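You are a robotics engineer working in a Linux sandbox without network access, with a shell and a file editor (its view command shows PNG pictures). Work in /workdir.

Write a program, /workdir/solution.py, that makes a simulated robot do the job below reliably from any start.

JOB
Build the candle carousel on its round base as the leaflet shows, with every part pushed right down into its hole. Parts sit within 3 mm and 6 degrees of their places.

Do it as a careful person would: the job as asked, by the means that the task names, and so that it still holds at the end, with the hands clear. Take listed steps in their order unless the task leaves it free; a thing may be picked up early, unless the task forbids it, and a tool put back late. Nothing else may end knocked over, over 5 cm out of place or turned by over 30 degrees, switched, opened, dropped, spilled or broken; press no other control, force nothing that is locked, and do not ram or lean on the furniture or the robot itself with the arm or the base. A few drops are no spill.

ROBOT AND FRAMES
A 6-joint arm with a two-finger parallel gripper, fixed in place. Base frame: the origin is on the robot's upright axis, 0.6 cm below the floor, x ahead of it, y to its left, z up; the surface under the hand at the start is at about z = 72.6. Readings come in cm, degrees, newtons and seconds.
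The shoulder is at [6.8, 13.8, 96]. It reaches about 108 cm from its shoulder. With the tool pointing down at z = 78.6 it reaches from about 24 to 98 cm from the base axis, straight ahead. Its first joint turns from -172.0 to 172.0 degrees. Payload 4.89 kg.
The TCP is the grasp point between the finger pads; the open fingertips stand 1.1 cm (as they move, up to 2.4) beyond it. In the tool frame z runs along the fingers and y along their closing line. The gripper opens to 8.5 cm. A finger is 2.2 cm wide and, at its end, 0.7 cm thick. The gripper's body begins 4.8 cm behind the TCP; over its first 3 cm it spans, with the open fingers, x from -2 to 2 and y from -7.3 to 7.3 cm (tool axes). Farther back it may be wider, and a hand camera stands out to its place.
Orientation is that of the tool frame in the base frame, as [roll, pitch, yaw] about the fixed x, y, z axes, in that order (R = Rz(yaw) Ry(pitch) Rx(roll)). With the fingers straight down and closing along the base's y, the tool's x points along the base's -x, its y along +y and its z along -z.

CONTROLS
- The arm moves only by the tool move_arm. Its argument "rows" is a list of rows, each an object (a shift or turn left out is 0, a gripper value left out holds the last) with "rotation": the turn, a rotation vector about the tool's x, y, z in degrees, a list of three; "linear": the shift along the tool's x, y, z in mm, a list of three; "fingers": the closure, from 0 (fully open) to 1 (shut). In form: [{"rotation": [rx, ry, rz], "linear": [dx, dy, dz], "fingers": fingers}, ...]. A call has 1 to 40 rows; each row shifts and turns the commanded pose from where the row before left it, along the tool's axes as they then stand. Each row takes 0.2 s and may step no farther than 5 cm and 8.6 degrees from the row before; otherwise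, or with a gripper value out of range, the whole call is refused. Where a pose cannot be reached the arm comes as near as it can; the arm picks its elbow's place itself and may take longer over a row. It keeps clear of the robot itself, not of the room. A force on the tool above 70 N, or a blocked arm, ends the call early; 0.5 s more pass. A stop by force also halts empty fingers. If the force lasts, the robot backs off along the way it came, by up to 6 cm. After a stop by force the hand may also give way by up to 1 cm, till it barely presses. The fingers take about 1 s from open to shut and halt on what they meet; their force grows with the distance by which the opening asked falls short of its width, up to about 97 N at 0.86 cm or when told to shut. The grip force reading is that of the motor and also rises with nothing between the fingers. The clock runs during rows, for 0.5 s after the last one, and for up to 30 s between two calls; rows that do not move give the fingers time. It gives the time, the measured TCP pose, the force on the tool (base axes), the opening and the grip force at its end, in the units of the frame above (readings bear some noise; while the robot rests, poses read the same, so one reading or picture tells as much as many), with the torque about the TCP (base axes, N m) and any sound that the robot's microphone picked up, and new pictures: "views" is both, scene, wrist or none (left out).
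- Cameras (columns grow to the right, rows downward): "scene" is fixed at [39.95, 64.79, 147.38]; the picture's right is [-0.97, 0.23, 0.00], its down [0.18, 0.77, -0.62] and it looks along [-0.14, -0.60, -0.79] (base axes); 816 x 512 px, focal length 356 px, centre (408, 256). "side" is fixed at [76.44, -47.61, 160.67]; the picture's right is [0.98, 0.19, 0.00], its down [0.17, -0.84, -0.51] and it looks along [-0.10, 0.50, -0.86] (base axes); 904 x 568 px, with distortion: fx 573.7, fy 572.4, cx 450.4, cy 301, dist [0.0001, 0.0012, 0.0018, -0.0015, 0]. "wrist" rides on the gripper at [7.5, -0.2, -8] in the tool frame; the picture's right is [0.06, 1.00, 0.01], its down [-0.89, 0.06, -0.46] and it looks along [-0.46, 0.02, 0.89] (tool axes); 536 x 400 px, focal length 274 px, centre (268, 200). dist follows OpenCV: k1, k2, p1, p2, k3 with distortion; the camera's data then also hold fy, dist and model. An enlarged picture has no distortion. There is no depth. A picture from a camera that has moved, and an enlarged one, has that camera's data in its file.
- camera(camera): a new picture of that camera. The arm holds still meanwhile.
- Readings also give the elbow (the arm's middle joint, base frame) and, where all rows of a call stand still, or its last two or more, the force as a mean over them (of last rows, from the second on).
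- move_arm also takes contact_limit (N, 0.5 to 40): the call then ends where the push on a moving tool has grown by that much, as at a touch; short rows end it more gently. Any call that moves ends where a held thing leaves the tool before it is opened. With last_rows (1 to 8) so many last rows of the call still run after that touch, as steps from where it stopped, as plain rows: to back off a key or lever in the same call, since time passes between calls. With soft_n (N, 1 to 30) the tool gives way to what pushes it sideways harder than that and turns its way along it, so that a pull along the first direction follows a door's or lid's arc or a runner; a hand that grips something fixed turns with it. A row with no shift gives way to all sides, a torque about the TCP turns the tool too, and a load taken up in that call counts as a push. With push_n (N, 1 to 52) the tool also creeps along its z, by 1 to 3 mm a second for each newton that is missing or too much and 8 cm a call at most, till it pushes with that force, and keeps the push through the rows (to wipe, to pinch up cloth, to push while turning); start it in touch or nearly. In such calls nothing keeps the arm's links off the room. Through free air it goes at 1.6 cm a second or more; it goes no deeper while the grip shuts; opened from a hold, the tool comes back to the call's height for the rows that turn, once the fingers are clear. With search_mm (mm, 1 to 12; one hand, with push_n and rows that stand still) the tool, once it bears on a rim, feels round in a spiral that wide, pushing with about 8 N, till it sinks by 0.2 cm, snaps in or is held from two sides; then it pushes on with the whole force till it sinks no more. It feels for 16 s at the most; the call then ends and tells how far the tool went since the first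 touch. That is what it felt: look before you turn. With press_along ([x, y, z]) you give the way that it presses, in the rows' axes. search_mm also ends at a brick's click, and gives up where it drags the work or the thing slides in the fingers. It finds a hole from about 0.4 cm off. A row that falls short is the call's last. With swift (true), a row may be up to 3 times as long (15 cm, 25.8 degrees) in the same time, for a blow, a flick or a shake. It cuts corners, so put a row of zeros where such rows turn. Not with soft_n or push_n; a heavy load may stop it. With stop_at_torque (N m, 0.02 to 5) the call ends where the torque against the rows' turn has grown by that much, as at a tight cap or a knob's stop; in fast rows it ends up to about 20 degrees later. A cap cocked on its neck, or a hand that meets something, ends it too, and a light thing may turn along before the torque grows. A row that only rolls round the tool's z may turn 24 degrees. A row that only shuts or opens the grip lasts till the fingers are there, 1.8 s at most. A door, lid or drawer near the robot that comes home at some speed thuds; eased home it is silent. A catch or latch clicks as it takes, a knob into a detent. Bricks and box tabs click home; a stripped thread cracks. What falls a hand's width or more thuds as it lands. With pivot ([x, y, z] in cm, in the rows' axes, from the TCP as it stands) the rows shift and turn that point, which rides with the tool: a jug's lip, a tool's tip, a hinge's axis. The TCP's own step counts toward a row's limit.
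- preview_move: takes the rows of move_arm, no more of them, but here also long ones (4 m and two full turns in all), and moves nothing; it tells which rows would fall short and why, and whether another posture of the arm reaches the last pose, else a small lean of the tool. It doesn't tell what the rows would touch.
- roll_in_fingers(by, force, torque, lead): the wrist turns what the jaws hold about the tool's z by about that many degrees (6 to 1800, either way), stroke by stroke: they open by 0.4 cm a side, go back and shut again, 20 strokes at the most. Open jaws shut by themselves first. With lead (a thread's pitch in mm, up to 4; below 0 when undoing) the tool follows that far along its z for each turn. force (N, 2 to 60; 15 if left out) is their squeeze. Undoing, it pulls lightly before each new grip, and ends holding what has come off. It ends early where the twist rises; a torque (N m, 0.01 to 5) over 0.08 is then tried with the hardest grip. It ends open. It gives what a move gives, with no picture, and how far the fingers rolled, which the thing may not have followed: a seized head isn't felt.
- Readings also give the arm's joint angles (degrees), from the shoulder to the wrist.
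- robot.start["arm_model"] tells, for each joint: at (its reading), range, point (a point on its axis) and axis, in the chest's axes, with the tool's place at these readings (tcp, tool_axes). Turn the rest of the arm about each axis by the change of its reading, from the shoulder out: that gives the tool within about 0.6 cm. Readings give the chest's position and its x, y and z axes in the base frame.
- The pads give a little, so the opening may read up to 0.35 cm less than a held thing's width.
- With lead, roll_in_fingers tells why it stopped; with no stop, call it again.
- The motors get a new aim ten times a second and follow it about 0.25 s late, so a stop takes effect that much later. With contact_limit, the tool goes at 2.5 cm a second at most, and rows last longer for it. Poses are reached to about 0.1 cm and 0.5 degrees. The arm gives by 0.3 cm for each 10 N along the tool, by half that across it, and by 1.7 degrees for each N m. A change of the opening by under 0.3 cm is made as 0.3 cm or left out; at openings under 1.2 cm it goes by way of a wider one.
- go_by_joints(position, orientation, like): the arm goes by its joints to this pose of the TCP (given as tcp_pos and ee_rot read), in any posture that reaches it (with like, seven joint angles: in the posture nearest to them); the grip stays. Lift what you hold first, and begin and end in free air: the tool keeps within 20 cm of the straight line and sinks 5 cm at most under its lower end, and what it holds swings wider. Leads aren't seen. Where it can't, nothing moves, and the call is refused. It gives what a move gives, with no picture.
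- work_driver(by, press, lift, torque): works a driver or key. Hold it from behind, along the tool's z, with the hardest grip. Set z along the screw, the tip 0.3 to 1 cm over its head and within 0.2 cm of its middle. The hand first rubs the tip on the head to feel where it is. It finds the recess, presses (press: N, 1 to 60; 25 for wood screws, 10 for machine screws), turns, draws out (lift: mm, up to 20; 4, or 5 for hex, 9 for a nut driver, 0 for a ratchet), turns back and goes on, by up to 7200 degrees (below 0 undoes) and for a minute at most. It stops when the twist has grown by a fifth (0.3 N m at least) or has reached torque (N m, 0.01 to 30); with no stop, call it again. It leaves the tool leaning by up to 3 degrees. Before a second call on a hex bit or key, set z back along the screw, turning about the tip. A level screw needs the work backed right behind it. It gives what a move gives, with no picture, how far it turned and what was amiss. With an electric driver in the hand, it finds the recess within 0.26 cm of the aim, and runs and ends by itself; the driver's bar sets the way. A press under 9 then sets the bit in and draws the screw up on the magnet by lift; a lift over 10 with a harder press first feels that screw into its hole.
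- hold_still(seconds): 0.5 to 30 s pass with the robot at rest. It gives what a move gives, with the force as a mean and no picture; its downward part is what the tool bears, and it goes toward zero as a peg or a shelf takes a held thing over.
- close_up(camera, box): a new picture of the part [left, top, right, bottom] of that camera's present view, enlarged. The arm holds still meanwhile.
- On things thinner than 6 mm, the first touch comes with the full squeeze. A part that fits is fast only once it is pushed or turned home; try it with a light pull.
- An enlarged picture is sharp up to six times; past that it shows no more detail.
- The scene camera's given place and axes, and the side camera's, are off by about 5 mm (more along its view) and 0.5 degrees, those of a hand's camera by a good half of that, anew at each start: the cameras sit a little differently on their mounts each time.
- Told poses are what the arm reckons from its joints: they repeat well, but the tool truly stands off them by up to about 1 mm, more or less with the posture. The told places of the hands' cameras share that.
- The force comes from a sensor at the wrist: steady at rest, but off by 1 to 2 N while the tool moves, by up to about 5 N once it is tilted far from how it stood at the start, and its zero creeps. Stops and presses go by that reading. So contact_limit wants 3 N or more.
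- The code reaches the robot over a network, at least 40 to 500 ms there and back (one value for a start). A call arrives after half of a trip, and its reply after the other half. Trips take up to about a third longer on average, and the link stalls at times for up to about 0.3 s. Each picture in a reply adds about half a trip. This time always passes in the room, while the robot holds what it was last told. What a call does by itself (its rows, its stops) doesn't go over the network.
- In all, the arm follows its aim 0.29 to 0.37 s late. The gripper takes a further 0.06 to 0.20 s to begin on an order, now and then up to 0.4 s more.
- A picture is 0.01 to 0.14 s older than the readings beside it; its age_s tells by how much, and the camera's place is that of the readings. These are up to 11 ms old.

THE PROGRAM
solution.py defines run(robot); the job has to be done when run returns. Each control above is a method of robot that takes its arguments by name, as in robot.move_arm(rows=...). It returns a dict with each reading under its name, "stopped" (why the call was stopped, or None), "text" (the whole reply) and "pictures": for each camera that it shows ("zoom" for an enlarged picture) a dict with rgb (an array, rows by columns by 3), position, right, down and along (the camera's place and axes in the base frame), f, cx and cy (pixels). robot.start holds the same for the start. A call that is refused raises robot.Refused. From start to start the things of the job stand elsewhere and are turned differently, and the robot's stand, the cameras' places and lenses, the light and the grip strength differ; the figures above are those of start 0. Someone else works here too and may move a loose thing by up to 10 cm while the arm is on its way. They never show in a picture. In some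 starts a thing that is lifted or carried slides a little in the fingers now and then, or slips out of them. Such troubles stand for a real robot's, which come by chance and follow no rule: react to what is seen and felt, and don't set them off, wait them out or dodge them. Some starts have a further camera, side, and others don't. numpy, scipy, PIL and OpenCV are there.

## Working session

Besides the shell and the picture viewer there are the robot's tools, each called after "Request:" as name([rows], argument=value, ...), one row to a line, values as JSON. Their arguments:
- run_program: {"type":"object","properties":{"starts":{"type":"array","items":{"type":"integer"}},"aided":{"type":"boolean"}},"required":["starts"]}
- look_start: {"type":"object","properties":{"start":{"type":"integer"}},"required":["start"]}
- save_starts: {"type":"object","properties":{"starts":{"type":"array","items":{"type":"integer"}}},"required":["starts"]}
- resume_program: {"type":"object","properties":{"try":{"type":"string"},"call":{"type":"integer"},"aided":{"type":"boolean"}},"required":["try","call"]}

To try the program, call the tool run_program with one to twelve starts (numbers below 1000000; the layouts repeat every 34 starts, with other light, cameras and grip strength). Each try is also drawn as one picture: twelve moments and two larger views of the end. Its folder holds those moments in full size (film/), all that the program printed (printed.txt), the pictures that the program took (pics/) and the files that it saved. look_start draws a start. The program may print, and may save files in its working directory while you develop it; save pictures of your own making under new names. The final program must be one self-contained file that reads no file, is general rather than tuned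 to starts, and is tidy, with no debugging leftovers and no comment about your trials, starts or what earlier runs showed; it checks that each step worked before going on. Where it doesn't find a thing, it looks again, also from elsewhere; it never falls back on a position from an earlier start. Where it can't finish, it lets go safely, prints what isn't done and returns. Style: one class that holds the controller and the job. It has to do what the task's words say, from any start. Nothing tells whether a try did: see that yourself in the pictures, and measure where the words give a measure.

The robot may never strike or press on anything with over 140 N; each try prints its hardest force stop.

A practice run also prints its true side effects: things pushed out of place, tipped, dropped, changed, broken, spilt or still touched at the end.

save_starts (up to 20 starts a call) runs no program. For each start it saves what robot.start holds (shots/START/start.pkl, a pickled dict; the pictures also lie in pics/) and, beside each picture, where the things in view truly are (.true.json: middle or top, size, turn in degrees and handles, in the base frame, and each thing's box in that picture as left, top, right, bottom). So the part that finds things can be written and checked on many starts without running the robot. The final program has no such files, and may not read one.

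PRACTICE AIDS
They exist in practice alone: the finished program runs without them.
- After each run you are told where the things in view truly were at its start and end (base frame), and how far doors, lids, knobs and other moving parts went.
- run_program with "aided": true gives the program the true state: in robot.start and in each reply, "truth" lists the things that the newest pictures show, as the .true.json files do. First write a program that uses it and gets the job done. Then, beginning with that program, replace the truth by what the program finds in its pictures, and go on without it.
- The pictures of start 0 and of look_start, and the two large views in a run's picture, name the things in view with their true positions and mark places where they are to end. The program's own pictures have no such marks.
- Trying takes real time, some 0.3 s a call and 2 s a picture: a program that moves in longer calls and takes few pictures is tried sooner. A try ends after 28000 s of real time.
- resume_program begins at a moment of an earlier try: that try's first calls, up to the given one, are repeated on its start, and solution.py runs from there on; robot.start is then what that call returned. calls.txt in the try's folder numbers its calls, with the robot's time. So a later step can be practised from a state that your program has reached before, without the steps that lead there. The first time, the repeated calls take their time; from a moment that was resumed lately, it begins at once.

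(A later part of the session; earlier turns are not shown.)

```bash
cd /workdir; wc -l src/*; cat src/n_job*
```

```text
   277 src/a_geometry.py
    94 src/b_things.py
   160 src/c_arm.py
   138 src/d_vision.py
   300 src/e_finding.py
   158 src/g_grips.py
   211 src/m_controller.py
   716 src/n_job.py
  2054 total

    def missing(self, kind):
        return ORDER[kind] - sum(part.kind == kind for part in self.parts)

    def convincing(self, result, support=0.33):
        """Whether a fit shows that the thing is there. Less will do when it has been seen again and again."""
        return result.support > support - 0.04 * min(self.failures, 3)

    def search(self, views, centre=None):
        """Finds the parts that aren't accounted for, all over the table or near a place."""
        x, y, z = spots = np.mgrid[-27:44:0.6, -41:64:0.6, -0.6:24:0.6].reshape(3, -1)
        zones = np.select([(x < 20) & (y < 38) & ((z < 11) | (np.hypot(x, y) < 11)), (x < 32) & (y < 45) & (z < 11),
                           (x > 1) & (z < 4) & (self.searching_widely() or centre is not None)], [1, 2, 3])
        spots = put(self.tray.pose, spots.T)
        behind = put(inv(self.leaflet.pose @ LEAFLET_LEAN), spots)
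        zones[(behind[:, 0] > 0) & (abs(behind[:, 1]) < 22)] = 0
        if centre is not None:
            zones = 1 * ((zones > 0) & (np.linalg.norm(spots - centre, axis=1) < 16))
        kinds, known = ("turntable", "candle", "cross", "tree", "hub", "vane"), len(self.parts)
        quests = [*product((UPRIGHT, ANYHOW), kinds), *product((UPRIGHT, ANYHOW, ON_RACK), ["pillar"])]
        for zone, (stance, kind) in product(range(1, zones.max() + 1), quests):
            self.parts += find_parts(kind, self.missing(kind), stance, views, self.others(), spots[zones == zone])
            if zone == 1 and stance == UPRIGHT and self.missing(kind):
                self.search_holes(kind, views)
        for part in self.parts[known:]:
            match_holes(part, views, self.others(part))
            fit(part, showing(views, part), self.others(part), 0.3)

    def search_holes(self, kind, views):
        """Looks for parts by their edges alone, in the holes that take them, where their colour may not stand out."""
        holder = self.holder(kind)
        places = list(holder.pose @ seats_of(kind, self.scale)) if holder else []
        if kind == "pillar":
            places += list(self.tray.pose @ shift((RACK_HOLES - SEATS[kind].depth * Z) * self.scale))
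        for part in (thing_at(kind, at, self.scale) for at in places):
            if (self.missing(kind) and fit(part, showing(views, part), self.others(), 0.7).support > 0.36
                    and not overlaps(part, self.others())):
                self.parts.append(part)

    def survey(self):
        views = self.calibrate(self.find_tray() + self.look_round())
        self.palette = palette_of(views, self.tray)
        for view in views:
            view.colours = colours_in(view, self.palette)
        self.leaflet, self.base = find_leaflet(views, self.tray), thing_at("base", self.tray.pose, self.scale)
        self.set_tray(self.tray.pose, "tray")
        self.fixed[2:] = self.leaflet, self.base
        self.search(views)

    def glance(self, *things, margin=1.0):
        """An enlarged picture of the things from where the hand stands."""
        points = np.vstack([put(thing.pose, thing.shape.skin) for thing in things])
        return self.picture((points[:, None] + ring(margin, 4)).reshape(-1, 3))

    def measure_grip(self, view):
        """Finds how the held part sits in the fingers, and tells how far it has slid.

        One picture tells little of the distance along the line of sight, so the part is taken to sit as before unless
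        another pose fits clearly better.
        """
        part, closing = self.held, self.tool[:3, 1]
        pads = put(self.tool, (fingertip(self.gap) - 0.7) * Z)
        across, down = unit(np.cross(closing, pads - view.eye[:3, 3])), closing[2] * closing - Z
        axes = np.stack([across, closing, np.cross(across, closing)], 1)

        def tried(start, slack, doubt):
            trial = thing_at(part.kind, start, self.scale)
            trial.support = fit(trial, [view], self.others(), 0.4, slack, axes, centre=pads).support
            trial.moved = apart(part.shape, trial.pose, part.pose)
            trial.merit = trial.support + 0.3 * in_colour(trial, view) - 0.03 * trial.moved - doubt
            return trial

        trials = [tried(part.pose, (0.03, 0.05, 0, 0.3, 0.3, 0.3), 0), tried(part.pose, (0.5, 0.1, 0, 2, 8, 2), 0.01)]
        has_slid = abs((put(trials[1].pose @ inv(part.pose), pads) - pads) @ across) > 0.15
        trials += [tried(shift(sag * down) @ about(pads, turn(closing, tip)) @ part.pose, (0.5, 0.1, 0.3, 2, 8, 2),
                         0.013 if has_slid else 0.11)
                   for sag, tip in [*product((0, 0.6, 1.2, 1.8, -0.6), (0, -12, 12, -28, 28)),
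                                    *product((-1.8, -1.2, 2.4, 3), [0])]]
        best = max(trials, key=lambda trial: trial.merit)
        LOG("grip", view, [best], slid=best is not trials[0] and best is not trials[1], support=np.array([trials[0].support, best.support]), move=axes.T @ (put(best.pose @ inv(part.pose), pads) - pads), turn=np.degrees(axes.T @ rotvec(best.pose @ inv(part.pose))))
        if best.support < 0.25:
            self.check_hold()
            raise RuntimeError(f"the {part.kind} isn't seen in the fingers")
        part.pose, part.grip = best.pose, inv(self.tool) @ best.pose
        return best.moved

    # ------------------------------------------------------------ handling parts

    def holder(self, kind):
        """The thing that takes parts of that kind, if it is in its place."""
        return next((thing for thing in [self.base] + self.seated() if thing.kind == SEATS[kind].holder), None)

    def seated(self, kind=None):
        return [part for part in self.parts if part.seat is not None and kind in (None, part.kind)]

    def free_seats(self, kind):
        """Every pose that a further part of that kind may take. The cramped seats by the leaflet come first."""
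        seats = seats_of(kind, self.scale)
        for part in self.seated(kind):
            seats = seats[np.linalg.norm(seats[:, :3, 3] - part.seat[:3, 3], axis=1) > 0.5]
        seats = (seats[:, None] @ symmetries(kind)).reshape(-1, 4, 4)
        poses = self.holder(kind).pose @ seats
        toward = (inv(self.tray.pose) @ poses)[:, 0, 3]
        return Record(poses=poses, seats=seats, costs=0.3 * (toward.max() - toward), rise=SEATS[kind].depth + 2)

    def free_places(self, part):
        """Where a part may be laid down, with the cost of taking it from there to its seat."""
        places, onward = resting_places(part.kind, self.others(part), self.tray), 3.0
        if part.kind == self.due()[0] != "vane":
            rests, which = np.unique(places.rests, return_inverse=True)
            ways = handlings(part.kind, self.scale, self.others(part), places.poses[rests], self.free_seats(part.kind),
                             np.zeros, 20.0)
            onward = np.array([way.cost for way in ways])[which]
        places.costs = places.costs + onward + 1
        return places

    def choose(self, parts, goals, bound=np.inf):
        """The best way to take one of the parts to one of the goals, if there is any that costs under the bound."""
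        best = None
        for part in sorted(parts, key=lambda part: -part.pose[2, 2]):
            way, = handlings(part.kind, self.scale, self.others(part), part.pose[None], goals, self.whims, bound)
            if way.grip:
                best, bound = Record(**vars(way), part=part, goals=goals), way.cost
        return best

    def whims(self, count):
        """Random costs that grow while the work doesn't get on, so that a choice that failed isn't repeated."""
        return self.chance.random(count) * min(max(self.failures, self.idle / 2 - 2), 4)

    def settle(self, tool, within):
        """Brings the tool gently to a pose close by."""
        for _ in range(3):
            if np.linalg.norm((self.tool[:3, 3] - tool[:3, 3]) * [1, 1, 0.3]) < within:
                break
            if self.slide(tool, 0.5, contact_limit=6):
                raise RuntimeError("the hand met something")

    def grasp(self, plan):
        """Goes to a part, looks at it once more and closes the fingers on it."""
        part, grip, width = plan.part, inv(plan.tool) @ plan.part.pose, plan.grip.width
        self.fingers(width + PLAY)
        if not self.travel(plan.tool @ shift(-BACK_OFF * Z)):
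            raise RuntimeError(f"there is no clear way to the {part.kind}")
        seen, view = thing_at(part.kind, part.pose, self.scale), self.glance(part, margin=1.5)
        result = fit(seen, [view], self.others(part), 0.4, (0.3, 0.3, 0, 0, 0, 2))
        LOG("before", view, [seen], support=result.support, move=seen.pose[:3, 3] - part.pose[:3, 3], tilt=angle(plan.tool[:3, 2], -Z), cost=getattr(plan, "cost", 0.), skew=plan.grip.skew, grip=grip[:3, 3], axis=grip[:3, 2])
        if not self.convincing(result) or apart(part.shape, part.pose, seen.pose) > 0.5:
            raise RuntimeError(f"the {part.kind} isn't where it was")
        part.pose, tool = seen.pose, seen.pose @ inv(grip)
        met = self.slide(tool @ shift(-1.5 * Z), 0.5, contact_limit=5) or self.slide(tool, 0.3, contact_limit=5)
        if not met or np.linalg.norm(self.tool[:3, 3] - tool[:3, 3]) < 0.25:
            gently = [{**STILL, "fingers": closure(width + share * PLAY)} for share in (0.6, 0.2, -0.25)]
            # The cross is held in its inner corners by the edges of the pads, where a hard squeeze would force it out.
            lightly = part.kind == "cross" and not plan.grip.skew
            rows = gently + [STILL] if lightly or plan.grip.skew else gently[:2]
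            self.send(rows + ([] if lightly else [{"fingers": 1.0}]) + [STILL] * 5)
            LOG("shut", error=(inv(tool) @ self.tool)[:3, 3], gap=self.gap - width, force=self.force, squeeze=_S.last["grip_force"])
            if (0.12 if part.kind == "vane" else width - (0.17 if lightly else 0.35)) < self.gap < width + 0.3:
                self.held, self.weight = part, self.force
                part.grip, part.width, part.pinch = inv(self.tool) @ part.pose, self.gap, self.gap
                return
            self.fingers(max(self.gap, width) + PLAY)
        self.slide(tool @ shift(-BACK_OFF * Z), 0.6)
        raise RuntimeError(f"the fingers didn't get the {part.kind}")

    def release(self, part):
        self.held = None
        self.fingers(part.width + PLAY)
        if part.kind == "cross":
            self.slip_off(part)
        self.slide(self.tool @ shift(-BACK_OFF * Z), 0.6)

    def slip_off(self, cross):
        """A finger may stay wedged in an inner corner of the cross and take it along. A short way down frees it."""
        level, others, slack = self.tool, self.others(cross), (0.1, 0.5, 0.05, 1, 1, 5)
        for push in (10, 20, 30):
            self.slide(shift(-0.9 * Z) @ level, 0.1, contact_limit=push)
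            self.slide(shift(0.9 * Z) @ level, 0.15)
            view = self.glance(cross)
            trials = [thing_at("cross", at, self.scale) for at in (cross.pose, self.tool @ inv(level) @ cross.pose)]
            stayed, lifted = (fit(trial, [view], others, 0.8, slack, level[:3, :3]).support for trial in trials)
            LOG("NOTE", view, trials, stayed=stayed, lifted=lifted)
            if lifted < max(stayed, 0.3):
                break

    def take(self, plan):
        """Picks a part up, and tells whether it sits squarely in the fingers."""
        part = plan.part
        part.pose = plan.tool @ shift(-plan.aside * Y) @ inv(plan.grip.tool)
        self.grasp(plan)
        squared = plan.grip.square and abs(self.gap - plan.grip.square.width) < 0.12
        part.grip = inv(plan.grip.square.tool) if squared else shift(plan.aside * Y) @ part.grip
        ways = np.vstack([Z, ring(0.5, 8, 0, 1), ring(1, 8, 0, 1)])
        things, load = self.others(self.tray, self.base), self.load()
        room = [clearance(things, shift(np.outer([1, 2, 3], way)) @ self.tool, self.gap, load, 0.1) for way in ways]
        for lift in (3, 2):
            if self.slide(shift(lift * ways[np.round(np.sum(room, 1), 1).argmax()]) @ self.tool, 0.4):
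                raise RuntimeError(f"the {part.kind} didn't come up")
            if self.measure_grip(self.glance(part)) < 1.0:
                break
        return squared and plan.grip.skew < 50 or not plan.grip.skew

    def carry(self, goals):
        """Brings the held part over the best of the goals, and tells which that is, if it gets to any."""
        part = self.held
        tools, loose = goals.poses @ inv(part.grip), [other for other in self.others(*self.fixed) if other.seat is None]
        costs = (goals.costs + access(self.others(), shift(0.15 * Z) @ tools, part.width, goals.rise)
                 + 20 * (distance_to(loose, put(goals.poses, part.shape.skin), 1.0).min(1) < 0.1)
                 + np.abs(joints_for(tools) - joints_for(self.tool)).max(1) / 300 + self.whims(len(tools)))
        for index in np.argsort(costs)[:6]:
            if np.isfinite(costs[index]) and self.travel(shift(goals.rise * Z) @ tools[index]):
                return index
        return None

    def sight(self, part, holder):
        """A picture of a part at or over its seat, and what takes the part as that picture shows it."""
        near = put(holder.pose, holder.shape.points)
        near = near[(np.linalg.norm((near - part.pose[:3, 3])[:, :2], axis=1) < 8) & (near[:, 2] < part.pose[2, 3] + 3)]
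        view = self.picture(np.vstack([near, put(part.pose, part.shape.skin)]))
        seen = thing_at(holder.kind, holder.pose, self.scale)
        others = self.others(holder, part) + [part]
        twist = 10 * (part.kind in ("tree", "vane"))
        slack = (0.2, 0.2, 0.1, 0, 0, 0.3) if holder is self.base else (0.2, 0.2, 0.05, 0.5, 0.5, twist)
        result = fit(seen, [view], others, 0.4, slack)
        LOG("holder", view, [seen, part], support=result.support, samples=result.samples, move=seen.pose[:3, 3] - holder.pose[:3, 3], turn=np.degrees(rotvec(seen.pose @ inv(holder.pose))))
        if not self.convincing(result):
            if result.samples > 120:
                raise RuntimeError(f"the {holder.kind} isn't where it was")
            seen.pose = holder.pose
        if holder is not self.base:
            self.move_with(holder, seen.pose @ inv(holder.pose))
        return view, seen

    def move_with(self, holder, motion):
        """Notes that a part has moved, and with it all that it carries."""
        holder.pose = motion @ holder.pose
        for part in self.seated():
            if SEATS[part.kind].holder == holder.kind:
                self.move_with(part, motion)

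    def aim(self, seat):
        """From pictures taken just over the seat, the tool poses at which the held part enters and is home."""
        part, holder, depth = self.held, self.holder(self.held.kind), SEATS[self.held.kind].depth * self.scale
< truncated lines 254-458 >
...candle.grip)
            self.slide(home, 0.1, contact_limit=10)
            self.press(candle, home, FIRST_PUSHES[:1])
            self.release(candle)

    def lay_down(self, places):
        """Lays the held part on one of the places, or else on a free place just as it is held, and finds it there."""
        part = self.held
        as_held = resting_places(part.kind, self.others(), self.tray, [(pose(part.pose[:3, :3]), 0)])
        for short, goals in product((0, 0.7, 1.5, 3), (places, as_held)):
            goals = Record(**{**vars(goals), "poses": shift(short * Z) @ goals.poses})
            index = self.carry(goals)
            if index is not None:
                break
        else:
            raise RuntimeError(f"there is no way to lay the {part.kind} down")
        self.slide(shift(-(0.15 + short) * Z) @ goals.poses[index] @ inv(part.grip), 0.25, contact_limit=3)
        self.release(part)
        self.find_again(part)

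    def drag(self, parts):
        """Draws a part that the fingers can't get round toward open space, under a light push of the fingertips."""
        part = parts[self.failures % len(parts)]
        things, skin = self.others(part), put(part.pose, part.shape.skin)
        middle = put(part.pose, part.shape.middle if self.idle % 3 == 2 else bulk_of(part.kind) * self.scale)
        column = middle + np.arange(part.shape.radius, -0.1, -0.1)[:, None] * Z
        touches = pushes(column[(distance_to([part], column, 1.0) < 0.7).argmax()] - 0.4 * Z, 0, (0, 25, 50))
        reach = access(things, touches, 0, 3.0)
        touches, reach = touches[np.argsort(reach)[:24]], np.sort(reach)[:24]
        ways, shares = ring(3.0, 16), np.array([0, 0.3, 0.6, 1])[:, None, None]
        room = distance_to(things, skin + 0.3 * Z + (shares * ways)[:, :, None], 3.0)
        outward = np.maximum(-20 - put(inv(self.tray.pose), skin + ways[:, None])[..., 0].min(1), 0)
        squeeze = np.minimum(clearance(things, shift(shares * ways)[:, :, None] @ touches, 0).min(0) - 0.2, 0)
        openness = room.mean((0, 2)) + 5 * room.min(2).mean(0) - outward - self.whims(16) / 10
        costs = reach / 10 - 20 * squeeze - openness[:, None]
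        way, touch = np.unravel_index(costs.argmin(), costs.shape)
        self.fingers(0.1)
        if not (np.isfinite(costs.min()) and self.travel(shift(3 * Z) @ touches[touch])):
            raise RuntimeError(f"no {part.kind} can be taken")
        self.slide(shift(-1.0 * Z) @ touches[touch], 0.25, contact_limit=3)
        LOG("drag", way=self.tray.pose[:3, :3].T @ ways[way], cost=costs.min(), off=self.tool[:3, 3] - touches[touch][:3, 3], force=self.force)
        lightly = {"push_n": 5, "press_along": (-self.tool[2, :3]).tolist()}
        self.send([STILL] * 5, **lightly)
        self.slide(shift(ways[way]) @ self.tool, 0.2, **lightly)
        LOG("drag", off=self.tool[:3, 3] - touches[touch][:3, 3], force=self.force)
        self.slide(shift(BACK_OFF * Z) @ self.tool, 0.6)
        self.find_again(part)

    def find_again(self, part):
        spot = np.r_[put(part.pose, part.shape.middle)[:2], self.tray.pose[2, 3]]
        views = [self.look(spot, 13, self.side(azimuth, 28), 30) for azimuth in (90, 180, 270, 0)]
        self.forget(part)
        self.search(views, spot)
        LOG("laid", views[-1], self.parts[-1:], parts=len(self.parts), moved=apart(part.shape, part.pose, self.parts[-1].pose))

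    def foreseen(self, kind):
        """The parts of the carousel as they will stand when the last one of that kind is due."""
        things = [self.base]
        for due in list(ORDER)[:list(ORDER).index(kind) + 1]:
            holder = next(thing for thing in things if thing.kind == SEATS[due].holder)
            things += [thing_at(due, holder.pose @ seat, self.scale) for seat in seats_of(due, self.scale)]
        return things[1:] if kind == "vane" else things[1:-1]

    def look_ahead(self):
        """Moves a part that the carousel would put out of the hand's reach, and tells whether there was one."""
        for part in self.parts:
            things = self.others(part) + self.foreseen(part.kind)
            if awkwardness(part, things) < awkwardness(part, self.others(part)) + 4:
                continue
            plan = self.choose([part], resting_places(part.kind, things, self.tray))
            if plan:
                self.take(plan)
                self.lay_down(plan.goals)
                return True
        return False

    def add(self, kind):
        """Puts one more part of the kind in, or else lays one where it is easier to take."""
        loose = [part for part in self.parts if part.kind == kind and part.seat is None]
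        if not loose:
            raise RuntimeError(f"a {kind} is missing")
        for radius in (10, 18, np.inf):
            # What lies on or by the base goes first, as the growing carousel will shut it in.
            near = [part for part in loose if np.linalg.norm(
                put(inv(self.base.pose) @ part.pose, part.shape.skin)[:, :2], axis=1).min() < radius * self.scale]
            plan = near and self.plan(near)
            if plan:
                break
        direct = plan and plan.goals.seats is not None
        if not plan:
            self.drag(loose)
        elif not (self.take(plan) and (direct or plan.grip.skew) and self.insert()):
            self.lay_down(self.free_places(plan.part) if direct else plan.goals)

    def plan(self, parts):
        """The best way to take one of the parts to a seat, at once or by way of a free place."""
        best = self.choose(parts, self.free_seats(parts[0].kind))
        for part in parts:
            if not best or best.cost > 6:
                best = self.choose([part], self.free_places(part), best.cost if best else np.inf) or best
        return best

    # ------------------------------------------------------------ checking the work

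    def look_at_carousel(self):
        tops = [put(part.pose, part.shape.skin)[:, 2].max() - self.tray.pose[2, 3] for part in self.seated()]
        height = max([4, *tops])
        return [self.look(put(self.base.pose, height / 2 * Z), 14, self.side(azimuth, 52), 36, subjects=self.seated())
                for azimuth in (95, 155, 205, 265)]

    def inspect(self):
        """Checks what is built so far. If a part seems to have come out, a wider look round has to confirm it."""
        built = self.seated()
        self.review(self.look_at_carousel(), built)
        self.unsure = len(self.seated()) < len(built)

    def find_base(self, views):
        """Notes where the base now stands, as it lies loose on the tray."""
        near, others = showing(views, self.base)[-8:], self.others(self.base)

        def tried(start, reach):
            trial = thing_at("base", start, self.scale)
            trial.support = fit(trial, near, others, reach, (3, 3, 0, 0, 0, 20)).support
            return trial

        trials = [tried(self.base.pose, 0.5)]
        if trials[0].support < 0.45:
            evidence = evidence_for({"brown"}, near, [self.tray], self.tray)
            starts = self.base.pose @ shift(np.mgrid[-12:12.5:0.5, -12:12.5:0.5, :1].reshape(3, -1).T)
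            inner, outer = (evidence("brown", put(starts, ring(radius, 36, 0, BASE_TOP) * self.scale))
                            for radius in (10.3, 12))
            starts = self.base.pose, starts[(inner - outer).sum(1).argmax()]
            trials += [tried(start @ turn(Z, yaw), 1.5) for start in starts for yaw in range(-40, 50, 10)]
        best = max(trials, key=lambda trial: trial.support)
        LOG("review", kind="base", support=best.support, first=trials[0].support, moved=apart(best.shape, best.pose, self.base.pose))
        if best.support > 0.33 and apart(best.shape, best.pose, self.base.pose) > 0.15:
            motion = best.pose @ inv(self.base.pose)
            self.move_with(self.base, motion)
            self.follow_tray(views, motion)

    def follow_tray(self, views, motion):
        """Finds out whether the tray, with the parts on it, has shared a motion of the base."""
        trials = [thing_at("tray", at, self.scale) for at in (self.tray.pose, motion @ self.tray.pose)]
        stayed, moved = (fit(trial, views, self.seated(), reach, ON_TABLE).support
                         for trial, reach in zip(trials, (0.3, 1.5)))
        LOG("NOTE", stayed=stayed, moved=moved, by=apart(self.tray.shape, self.tray.pose, trials[1].pose))
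        if moved > max(stayed - 0.02, 0.3):
            for part in self.parts:
                spot = np.r_[put(part.pose, part.shape.middle)[:2], self.tray.pose[2, 3] - 0.3]
                if part.seat is None and distance_to([self.tray], spot[None], 1.0)[0] < 0:
                    part.pose = trials[1].pose @ inv(self.tray.pose) @ part.pose
            self.tray.pose = trials[1].pose

    def review(self, views, parts):
        """Checks the parts against the views, and searches for those that are no longer where they were."""
        self.find_base(views)
        self.steady(views, self.base)
        faint = []
        for part in sorted(parts, key=lambda part: list(ORDER).index(part.kind)):
            holder = part.seat is not None and self.holder(part.kind)
            starts = [part.pose]
            if holder:
                heights = np.arange(0, min(SEATS[part.kind].depth, 1.5) - 0.1, 0.45)
                starts = shift(np.outer(heights, Z)) @ at_rest(part.kind, holder, part.seat)
            trials, near = [thing_at(part.kind, at, self.scale) for at in (part.pose, *starts)], showing(views, part)
            fits = [(fit(trial, near, self.others(part), 0.5 if i else 0.9), trial) for i, trial in enumerate(trials)]
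            result, seen = max(fits, key=lambda pair: pair[0].support)
            LOG("review", kind=part.kind, support=result.support, samples=result.samples, moved=apart(part.shape, part.pose, seen.pose))
            if result.support > (0.28 if holder else 0.33):
                part.pose = seen.pose
            elif result.samples > 60:
                self.forget(part)
                if result.support > 0.22:
                    faint.append(part)
        for part in self.parts:
            if part.seat is None and overlaps(part, [other for other in self.others(part) if other.kind == part.kind]):
                self.forget(part)
        self.search(views)
        for part in faint:
            if self.missing(part.kind):
                self.parts.append(part)
        for kind in ORDER:
            self.sort_out(kind, views)
        LOG("sorted", views[-1], self.seated(), proud=" ".join("%s%.2f" % (p.kind[:2], p.proud) for p in self.seated()), parts=len(self.parts))

    def sort_out(self, kind, views):
        """Notes which parts of a kind are in their holes, and by how much they stand proud."""
        holder, fitting, inside = self.holder(kind), SEATS[kind], []
        place, play = seats_of(kind, self.scale)[0, :3, 3], 1.3 if kind == "cross" else 0.5
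        for part in (part for part in self.parts if part.kind == kind):
            part.seat = None
            if holder:
                own = inv(holder.pose) @ part.pose
                part.proud = own[2, 3] - place[2]
                if (abs(np.hypot(*own[:2, 3]) - np.hypot(*place[:2])) < play and angle(own[:3, 2], Z) < 13
                        and -0.5 < part.proud < fitting.depth * self.scale - 0.2):
                    inside.append(part)
        if holder and kind in ("tree", "vane"):
            if inside:
                x, y, _ = np.array([put(inv(holder.pose) @ part.pose, part.shape.middle) for part in inside]).T
                twist = np.angle(np.sum((x + 1j * y) ** ORDER[kind]), deg=True) / ORDER[kind]
                holder.pose = holder.pose @ turn(Z, twist)
            else:
                match_holes(holder, views, self.others(holder))
        for part in inside:
            free = self.free_seats(kind)
            nearest = apart(part.shape, free.poses, part.pose).argmin()
            if np.linalg.norm((free.poses[nearest] - part.pose)[:2, 3]) < play:
                part.seat = free.seats[nearest]

    # ------------------------------------------------------------ the job

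    def due(self):
        """The kinds of part that aren't all in, in the leaflet's order."""
        return [kind for kind, count in ORDER.items() if len(self.seated(kind)) < count]

    def step(self):
        """Does what is due next, and tells whether there was anything left to do."""
        amiss = [part for part in self.seated() if part.pushes < 3 and self.amiss(part)]
        if self.palette is None:
            self.survey()
            self.unsure = len(self.parts) < sum(ORDER.values())
        elif self.held:
            self.slide(shift((SEATS[self.held.kind].depth + 1) * Z) @ self.tool, 0.4, contact_limit=8)
            if self.failures % 2 == 0 or self.held.kind != self.due()[0] or not self.insert():
                self.lay_down(self.free_places(self.held))
        elif self.unsure:
            self.review(self.look_round() + self.look_at_carousel(), self.parts)
            self.unsure = False
        elif not self.ready:
            self.ready = self.idle > PATIENCE / 3 or not self.look_ahead()
        elif amiss:
            self.put_right(amiss[0])
        elif self.due():
            self.add(self.due()[0])
        else:
            return False
        return True

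    def build(self):
        most = 0
        while self.idle < PATIENCE:
            MARK(self, (self.due() + [None])[0])
            try:
                if not self.step():
                    break
            except (RuntimeError, self.robot.Refused) as trouble:
                print(trouble)
                LOG("TROUBLE", what=str(trouble))
                self.failures, self.unsure = self.failures + 1, True
            self.idle += 1
            if len(self.seated()) > most:
                most, self.idle, self.failures = len(self.seated()), 0, 0
        self.finish()

    def finish(self):
        """Leaves the hand empty and clear, and tells what isn't done."""
        moves = [lambda: self.held and self.carry(resting_places(self.held.kind, self.others(), self.tray)),
                 lambda: self.held and self.slide(shift(-30 * Z) @ self.tool, 0.4, contact_limit=4),
                 lambda: self.held and self.release(self.held),
                 lambda: self.tray and self.look(self.on_tray(12 * Z), 16, self.side(180, 25), 48)]
        for move in moves:
            try:
                move()
            except (RuntimeError, self.robot.Refused) as trouble:
                print(trouble)
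        undone = [f"{ORDER[kind] - len(self.seated(kind))} x {kind} not put in" for kind in self.due()]
        undone += [f"a {part.kind} stands {10 * part.proud:.0f} mm proud" for part in self.seated() if part.proud > 0.3]
        print("Not done: " + ", ".join(undone) if undone else "The carousel is built.")
```

View /workdir/runs/053_start8042/film.png

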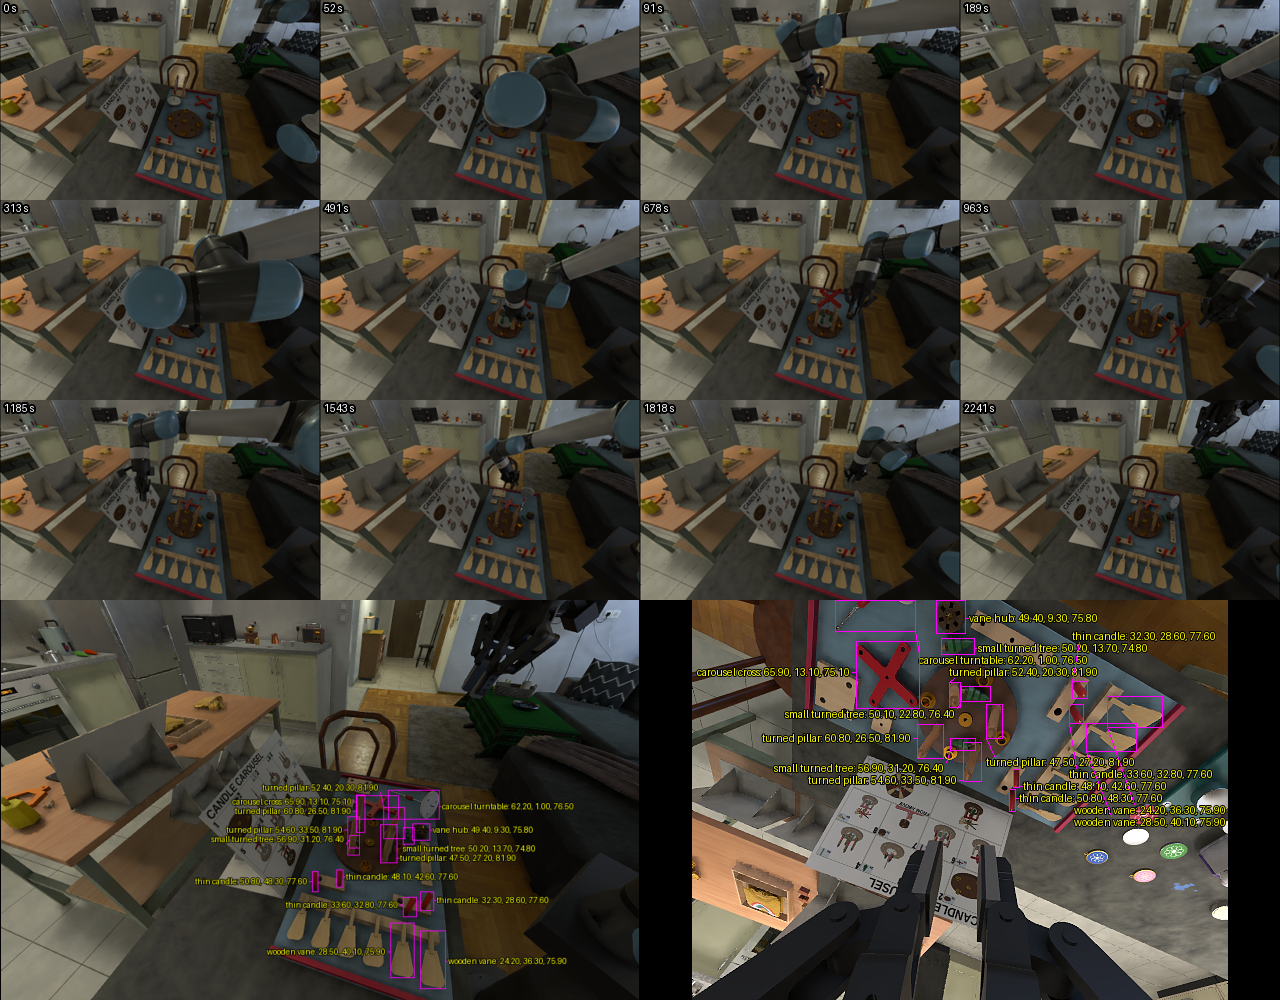

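```bash
cd /workdir; sed -n 250,462p src/n_job.py
```

```text
        if part.kind == "cross":
            entry[:2, 3] = put(self.sight(part, self.holder("hub"))[1].pose, SHAFT_TOP * self.scale * Z)[:2]
        tools = np.stack([entry, home]) @ inv(part.grip)
        if clearance(self.others(), tools, self.gap).min() < -0.2:
            raise RuntimeError(f"the hand has no room as the {part.kind} now sits in it")
        self.settle(shift(0.6 * Z) @ tools[0], 1.0)
        return tools

    def enter(self, seat):
        """Lowers the held part gently till it is in its hole, and gives the tool pose at which it will be home."""
        kind, fitting = self.held.kind, SEATS[self.held.kind]
        for spread in (0.12, 0.24):
            entry, home = self.aim(seat)
            ray = self.held.pose[:3, 3] - (self.tool @ self.lens)[:3, 3]
            nudges = [0 * Z, *ring(spread, 6, np.degrees(np.arctan2(ray[1], ray[0])))[[3, 0, 2, 5, 4, 1]]]
            for count, nudge in enumerate(nudges):
                self.settle(shift(nudge + 0.3 * Z) @ entry, 0.06)
                self.weigh()
                inside = shift(nudge - (min(fitting.depth, 1.7) + 0.1) * Z) @ entry
                self.slide(inside, 0.2, contact_limit=4)
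                LOG("down", nudge=nudge, off=self.tool[:3, 3] - entry[:3, 3], force=self.force - self.weight)
                sunk = entry[2, 3] - self.tool[2, 3]
                if sunk > fitting.entered or sunk > 0.08 and self.fits_tightly(entry, inside):
                    return home
                if count == 0:
                    nudges.insert(1, np.clip(sunk * ray / ray[2], -0.4, 0.4) * [1, 1, 0])
                self.slide(shift((max(sunk, 0) + 0.5) * Z) @ self.tool, 0.3)
        raise RuntimeError(f"the {kind} doesn't find its hole")

    def fits_tightly(self, entry, inside):
        """Whether the held part is in a tight hole, where it yields to a push and resists a pull, or on the rim."""
        fitting, touch = SEATS[self.held.kind], self.tool[2, 3]
        if self.held.kind in ("cross", "vane"):
            return False
        self.slide(inside, 0.1, contact_limit=fitting.push)
        LOG("down", off=self.tool[:3, 3] - entry[:3, 3], force=self.force - self.weight, firm=True)
        if entry[2, 3] - self.tool[2, 3] > (0.35 if self.tool[2, 3] < touch - 0.17 else fitting.entered):
            return True
        pushed = self.tool
        self.slide(shift((0.3 + 0.03 * max(self.force[2] - self.weight[2], 0)) * Z) @ pushed, 0.15)
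        self.send([STILL] * 4)
        LOG("NOTE", pull=self.force - self.weight)
        if self.force[2] > self.weight[2] - 1.2:
            return False
        self.slide(pushed, 0.15)
        return True

    def thread(self, cross, home):
        """Runs the held cross down the shaft as far as the light grip takes it, and lets go."""
        cross.pinch = 0.0
        try:
            self.fingers(cross.width - 0.65)
            self.slide(self.level_with(home), 0.2, contact_limit=8)
            for rise in (4.5, 2, 0):
                if self.tool[2, 3] > home[2, 3] + rise - 0.3:
                    met = self.slide(shift(rise * Z) @ home, 0.4, contact_limit=24)
                    LOG("push", off=self.tool[:3, 3] - home[:3, 3], force=self.force - self.weight, gap=self.gap, squeeze=_S.last["grip_force"])
                    if self.measure_grip(self.glance(cross)) > 0.35 or met:
                        break
            self.ease(cross)
        finally:
            self.release(cross)
        seen = thing_at("cross", cross.pose, self.scale)
        view = self.glance(cross)
        if self.convincing(fit(seen, [view], self.others(cross), 1.0, (0.3, 0.3, 0, 1, 1, 15))):
            LOG("NOTE", view, [seen], move=(seen.pose - cross.pose)[:3, 3], turn=np.degrees(rotvec(seen.pose @ inv(cross.pose))))
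            cross.pose = seen.pose

    def line_up(self, cross):
        """Takes the cross where it hangs on the shaft, and brings its holes over the pillars."""
        grip = grips("cross", self.scale)[0]
        tools = cross.pose @ symmetries("cross") @ grip.tool
        self.grasp(Record(part=cross, grip=grip, tool=tools[access(self.others(cross), tools, grip.width, 0).argmin()]))
        self.thread(cross, self.base.pose @ cross.seat @ inv(cross.grip))

    def level_with(self, home):
        """The pose right over a tool pose, at the tool's present height."""
        return shift((self.tool - home)[2, 3] * Z) @ home

    def press(self, part, home, shares):
        """Pushes a part till the tool is home, with growing shares of the part's usual push."""
        for share in shares:
            for _ in range(10):
                height, push = self.tool[2, 3], min(SEATS[part.kind].push * share, 52)
                rows = [STILL] * 5
                if part.kind == "cross" and height > home[2, 3] + OVER_PINS:
                    # The arm gives sideways under the push, and the shaft alone doesn't guide the cross.
                    rows = rows_along(self.tool, straight_line(self.tool, self.level_with(home), 0.2)) + rows[2:]
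                self.send(rows, push_n=push, press_along=(-self.tool[2, :3]).tolist())
                LOG("push", off=self.tool[:3, 3] - home[:3, 3], force=self.force - self.weight)
                if self.tool[2, 3] > height - 0.05 or self.tool[2, 3] < home[2, 3] - 0.2:
                    break
            if self.tool[2, 3] < home[2, 3] + 0.12:
                break
        self.ease(part)

    def push_on_top(self, part, seat, shares):
        """Pushes a part that stands in its hole down and straight, with the fingertips on top of it."""
        place, gap = top_of(part.kind, self.scale)
        if part.kind == "hub" and self.seated("vane"):
            place = place + top_of("vane", self.scale)[0] * Z
        if part.kind == "cross" and part.seat is not None:
            # With one arm down on its pillar already, the push goes to the arm that stands highest.
            arm = max(ring(6.8 * self.scale, 4), key=lambda hole: part.pose[2, :3] @ hole)
            place = place + arm * (part.pose[2, :3] @ arm > max(part.proud - 0.15, 0.07))
        top = pose((swing(part.pose[:3, 2], Z) @ part.pose)[:3, :3], put(part.pose, place))
        tools = top @ pushes(0 * Z, gap, (0,) if part.kind in ("cross", "hub") else (0, 12, 25))
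        askew = 90 - abs(angle(tools[:, None, :3, 0], (top @ symmetries(part.kind))[:, :3, 0]) - 90).max(1)
        costs = (access(self.others(), shift(0.6 * Z) @ tools, gap, BACK_OFF)
                 + (angle(tools[:, :3, 2], -Z) + askew) / 10
                 + np.abs(joints_for(tools) - joints_for(self.tool)).max(1) / 100)
        touch = tools[costs.argmin()]
        home = shift(-part.proud * Z) @ touch
        if part.kind == "cross":
            home = self.base.pose @ seat @ shift(place) @ inv(top) @ touch
        self.fingers(gap)
        LOG("NOTE", top=costs.min(), down=(touch - home)[2, 3])
        if np.isfinite(costs.min()) and self.travel(shift(BACK_OFF * Z) @ touch):
            self.settle(shift(2 * Z) @ touch, 0.08)
            self.weigh()
            self.slide(shift(-0.1 * Z) @ touch, 0.3, contact_limit=5)
            self.slide(shift(-0.1 * Z) @ home, 0.4, contact_limit=SEATS[part.kind].push)
            self.press(part, home, shares)
            self.slide(shift(BACK_OFF * Z) @ self.tool, 0.4)

    def ease(self, part):
        """Takes the push off a part. The turntable tips when a tree is pushed, and is let come level again."""
        level = self.tool[2, 3] + 0.22 * (part.kind == "tree")
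        for _ in range(3):
            give = np.clip((self.force - self.weight) * [0.015, 0.015, 0.04], -0.3, 2)
            self.slide(shift(give + (level - self.tool[2, 3]) * Z) @ self.tool, 0.2)
            LOG("ease", off=self.tool[2, 3] - level, force=self.force - self.weight)
            if self.tool[2, 3] > level - 0.06:
                break

    def check_seat(self, part, seat):
        """Makes sure that a part that has just been let go stays in its hole."""
        part.pose = at_rest(part.kind, self.holder(part.kind), seat)
        view, holder = self.sight(part, self.holder(part.kind))
        result = fit(part, [view], self.others(part), 0.4, (0.03, 0.03, 0.1, 2, 2, 2), centre=part.pose[:3, 3])
        off = inv(holder.pose @ seat) @ part.pose
        LOG("seated", view, [part], support=np.array([result.support]), off=off[:3, 3], turn=np.degrees(rotvec(off)))
        if not self.convincing(result) or angle(off[:3, 2], Z) > 12:
            raise RuntimeError(f"the {part.kind} isn't seen in its hole")
        part.seat, part.proud = seat, 0.0

    def insert(self):
        """Puts the held part in, and tells whether it could be done as the part is held."""
        part, goals = self.held, self.free_seats(self.held.kind)
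        for _ in range(3):
            index = self.carry(goals)
            if index is None:
                return False
            if self.measure_grip(self.glance(part)) < 0.5:
                break
        seat = goals.seats[index]
        home = self.enter(seat)
        if part.kind == "cross":
            self.thread(part, home)
            self.push_on_top(part, seat, FIRST_PUSHES)
        else:
            self.press(part, home, FIRST_PUSHES)
            if abs(self.tool[2, 3] - home[2, 3]) > 0.4:
                self.measure_grip(self.glance(part))
                if angle(part.pose[:3, 2], Z) > 12:
                    raise RuntimeError(f"the {part.kind} has turned in the fingers")
            self.release(part)
        self.check_seat(part, seat)
        if len(self.seated(part.kind)) == ORDER[part.kind]:
            self.inspect()
        return True

    def amiss(self, part):
        """Whether a part in its hole stands proud or leans. A cocked hub shows best in the full wheel of vanes."""
        witnesses = self.seated("vane") if part.kind == "hub" and not self.due() else [part]
        allowed = {"cross": 0.9, "candle": 2.5, "hub": np.inf if self.due() else 1.3}.get(part.kind, np.inf)
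        return part.proud > FLUSH or angle(sum(witness.pose[:3, 2] for witness in witnesses), Z) > allowed

    def put_right(self, part):
        """Pushes a part home or straight, and counts the pushes that bring it no deeper."""
        proud = part.proud
        part.pushes += 1
        if part.kind == "cross" and proud > OVER_PINS:
            self.line_up(part)
        if part.kind == "candle" and proud <= FLUSH:
            self.straighten(part)
        else:
            self.push_on_top(part, part.seat, HARDER_PUSHES if proud > FLUSH else FIRST_PUSHES[:1])
        self.inspect()
        if part.proud < proud - 0.15:
            part.pushes -= 1

    def straighten(self, candle):
        """Takes a candle that leans in its cup, and sets it upright."""
        upright = pose((swing(candle.pose[:3, 2], Z) @ candle.pose)[:3, :3], put(self.base.pose, candle.seat[:3, 3]))
        plan = self.choose([candle], Record(poses=upright @ symmetries("candle"), seats=[], costs=np.zeros(1), rise=0))
        if plan:
            self.grasp(plan)
            home = upright @ inv(candle.grip)
            self.slide(home, 0.1, contact_limit=10)
            self.press(candle, home, FIRST_PUSHES[:1])
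            self.release(candle)

    def lay_down(self, places):
        """Lays the held part on one of the places, or else on a free place just as it is held, and finds it there."""
        part = self.held
        as_held = resting_places(part.kind, self.others(), self.tray, [(pose(part.pose[:3, :3]), 0)])
        for short, goals in product((0, 0.7, 1.5, 3), (places, as_held)):
            goals = Record(**{**vars(goals), "poses": shift(short * Z) @ goals.poses})
            index = self.carry(goals)
            if index is not None:
                break
        else:
```

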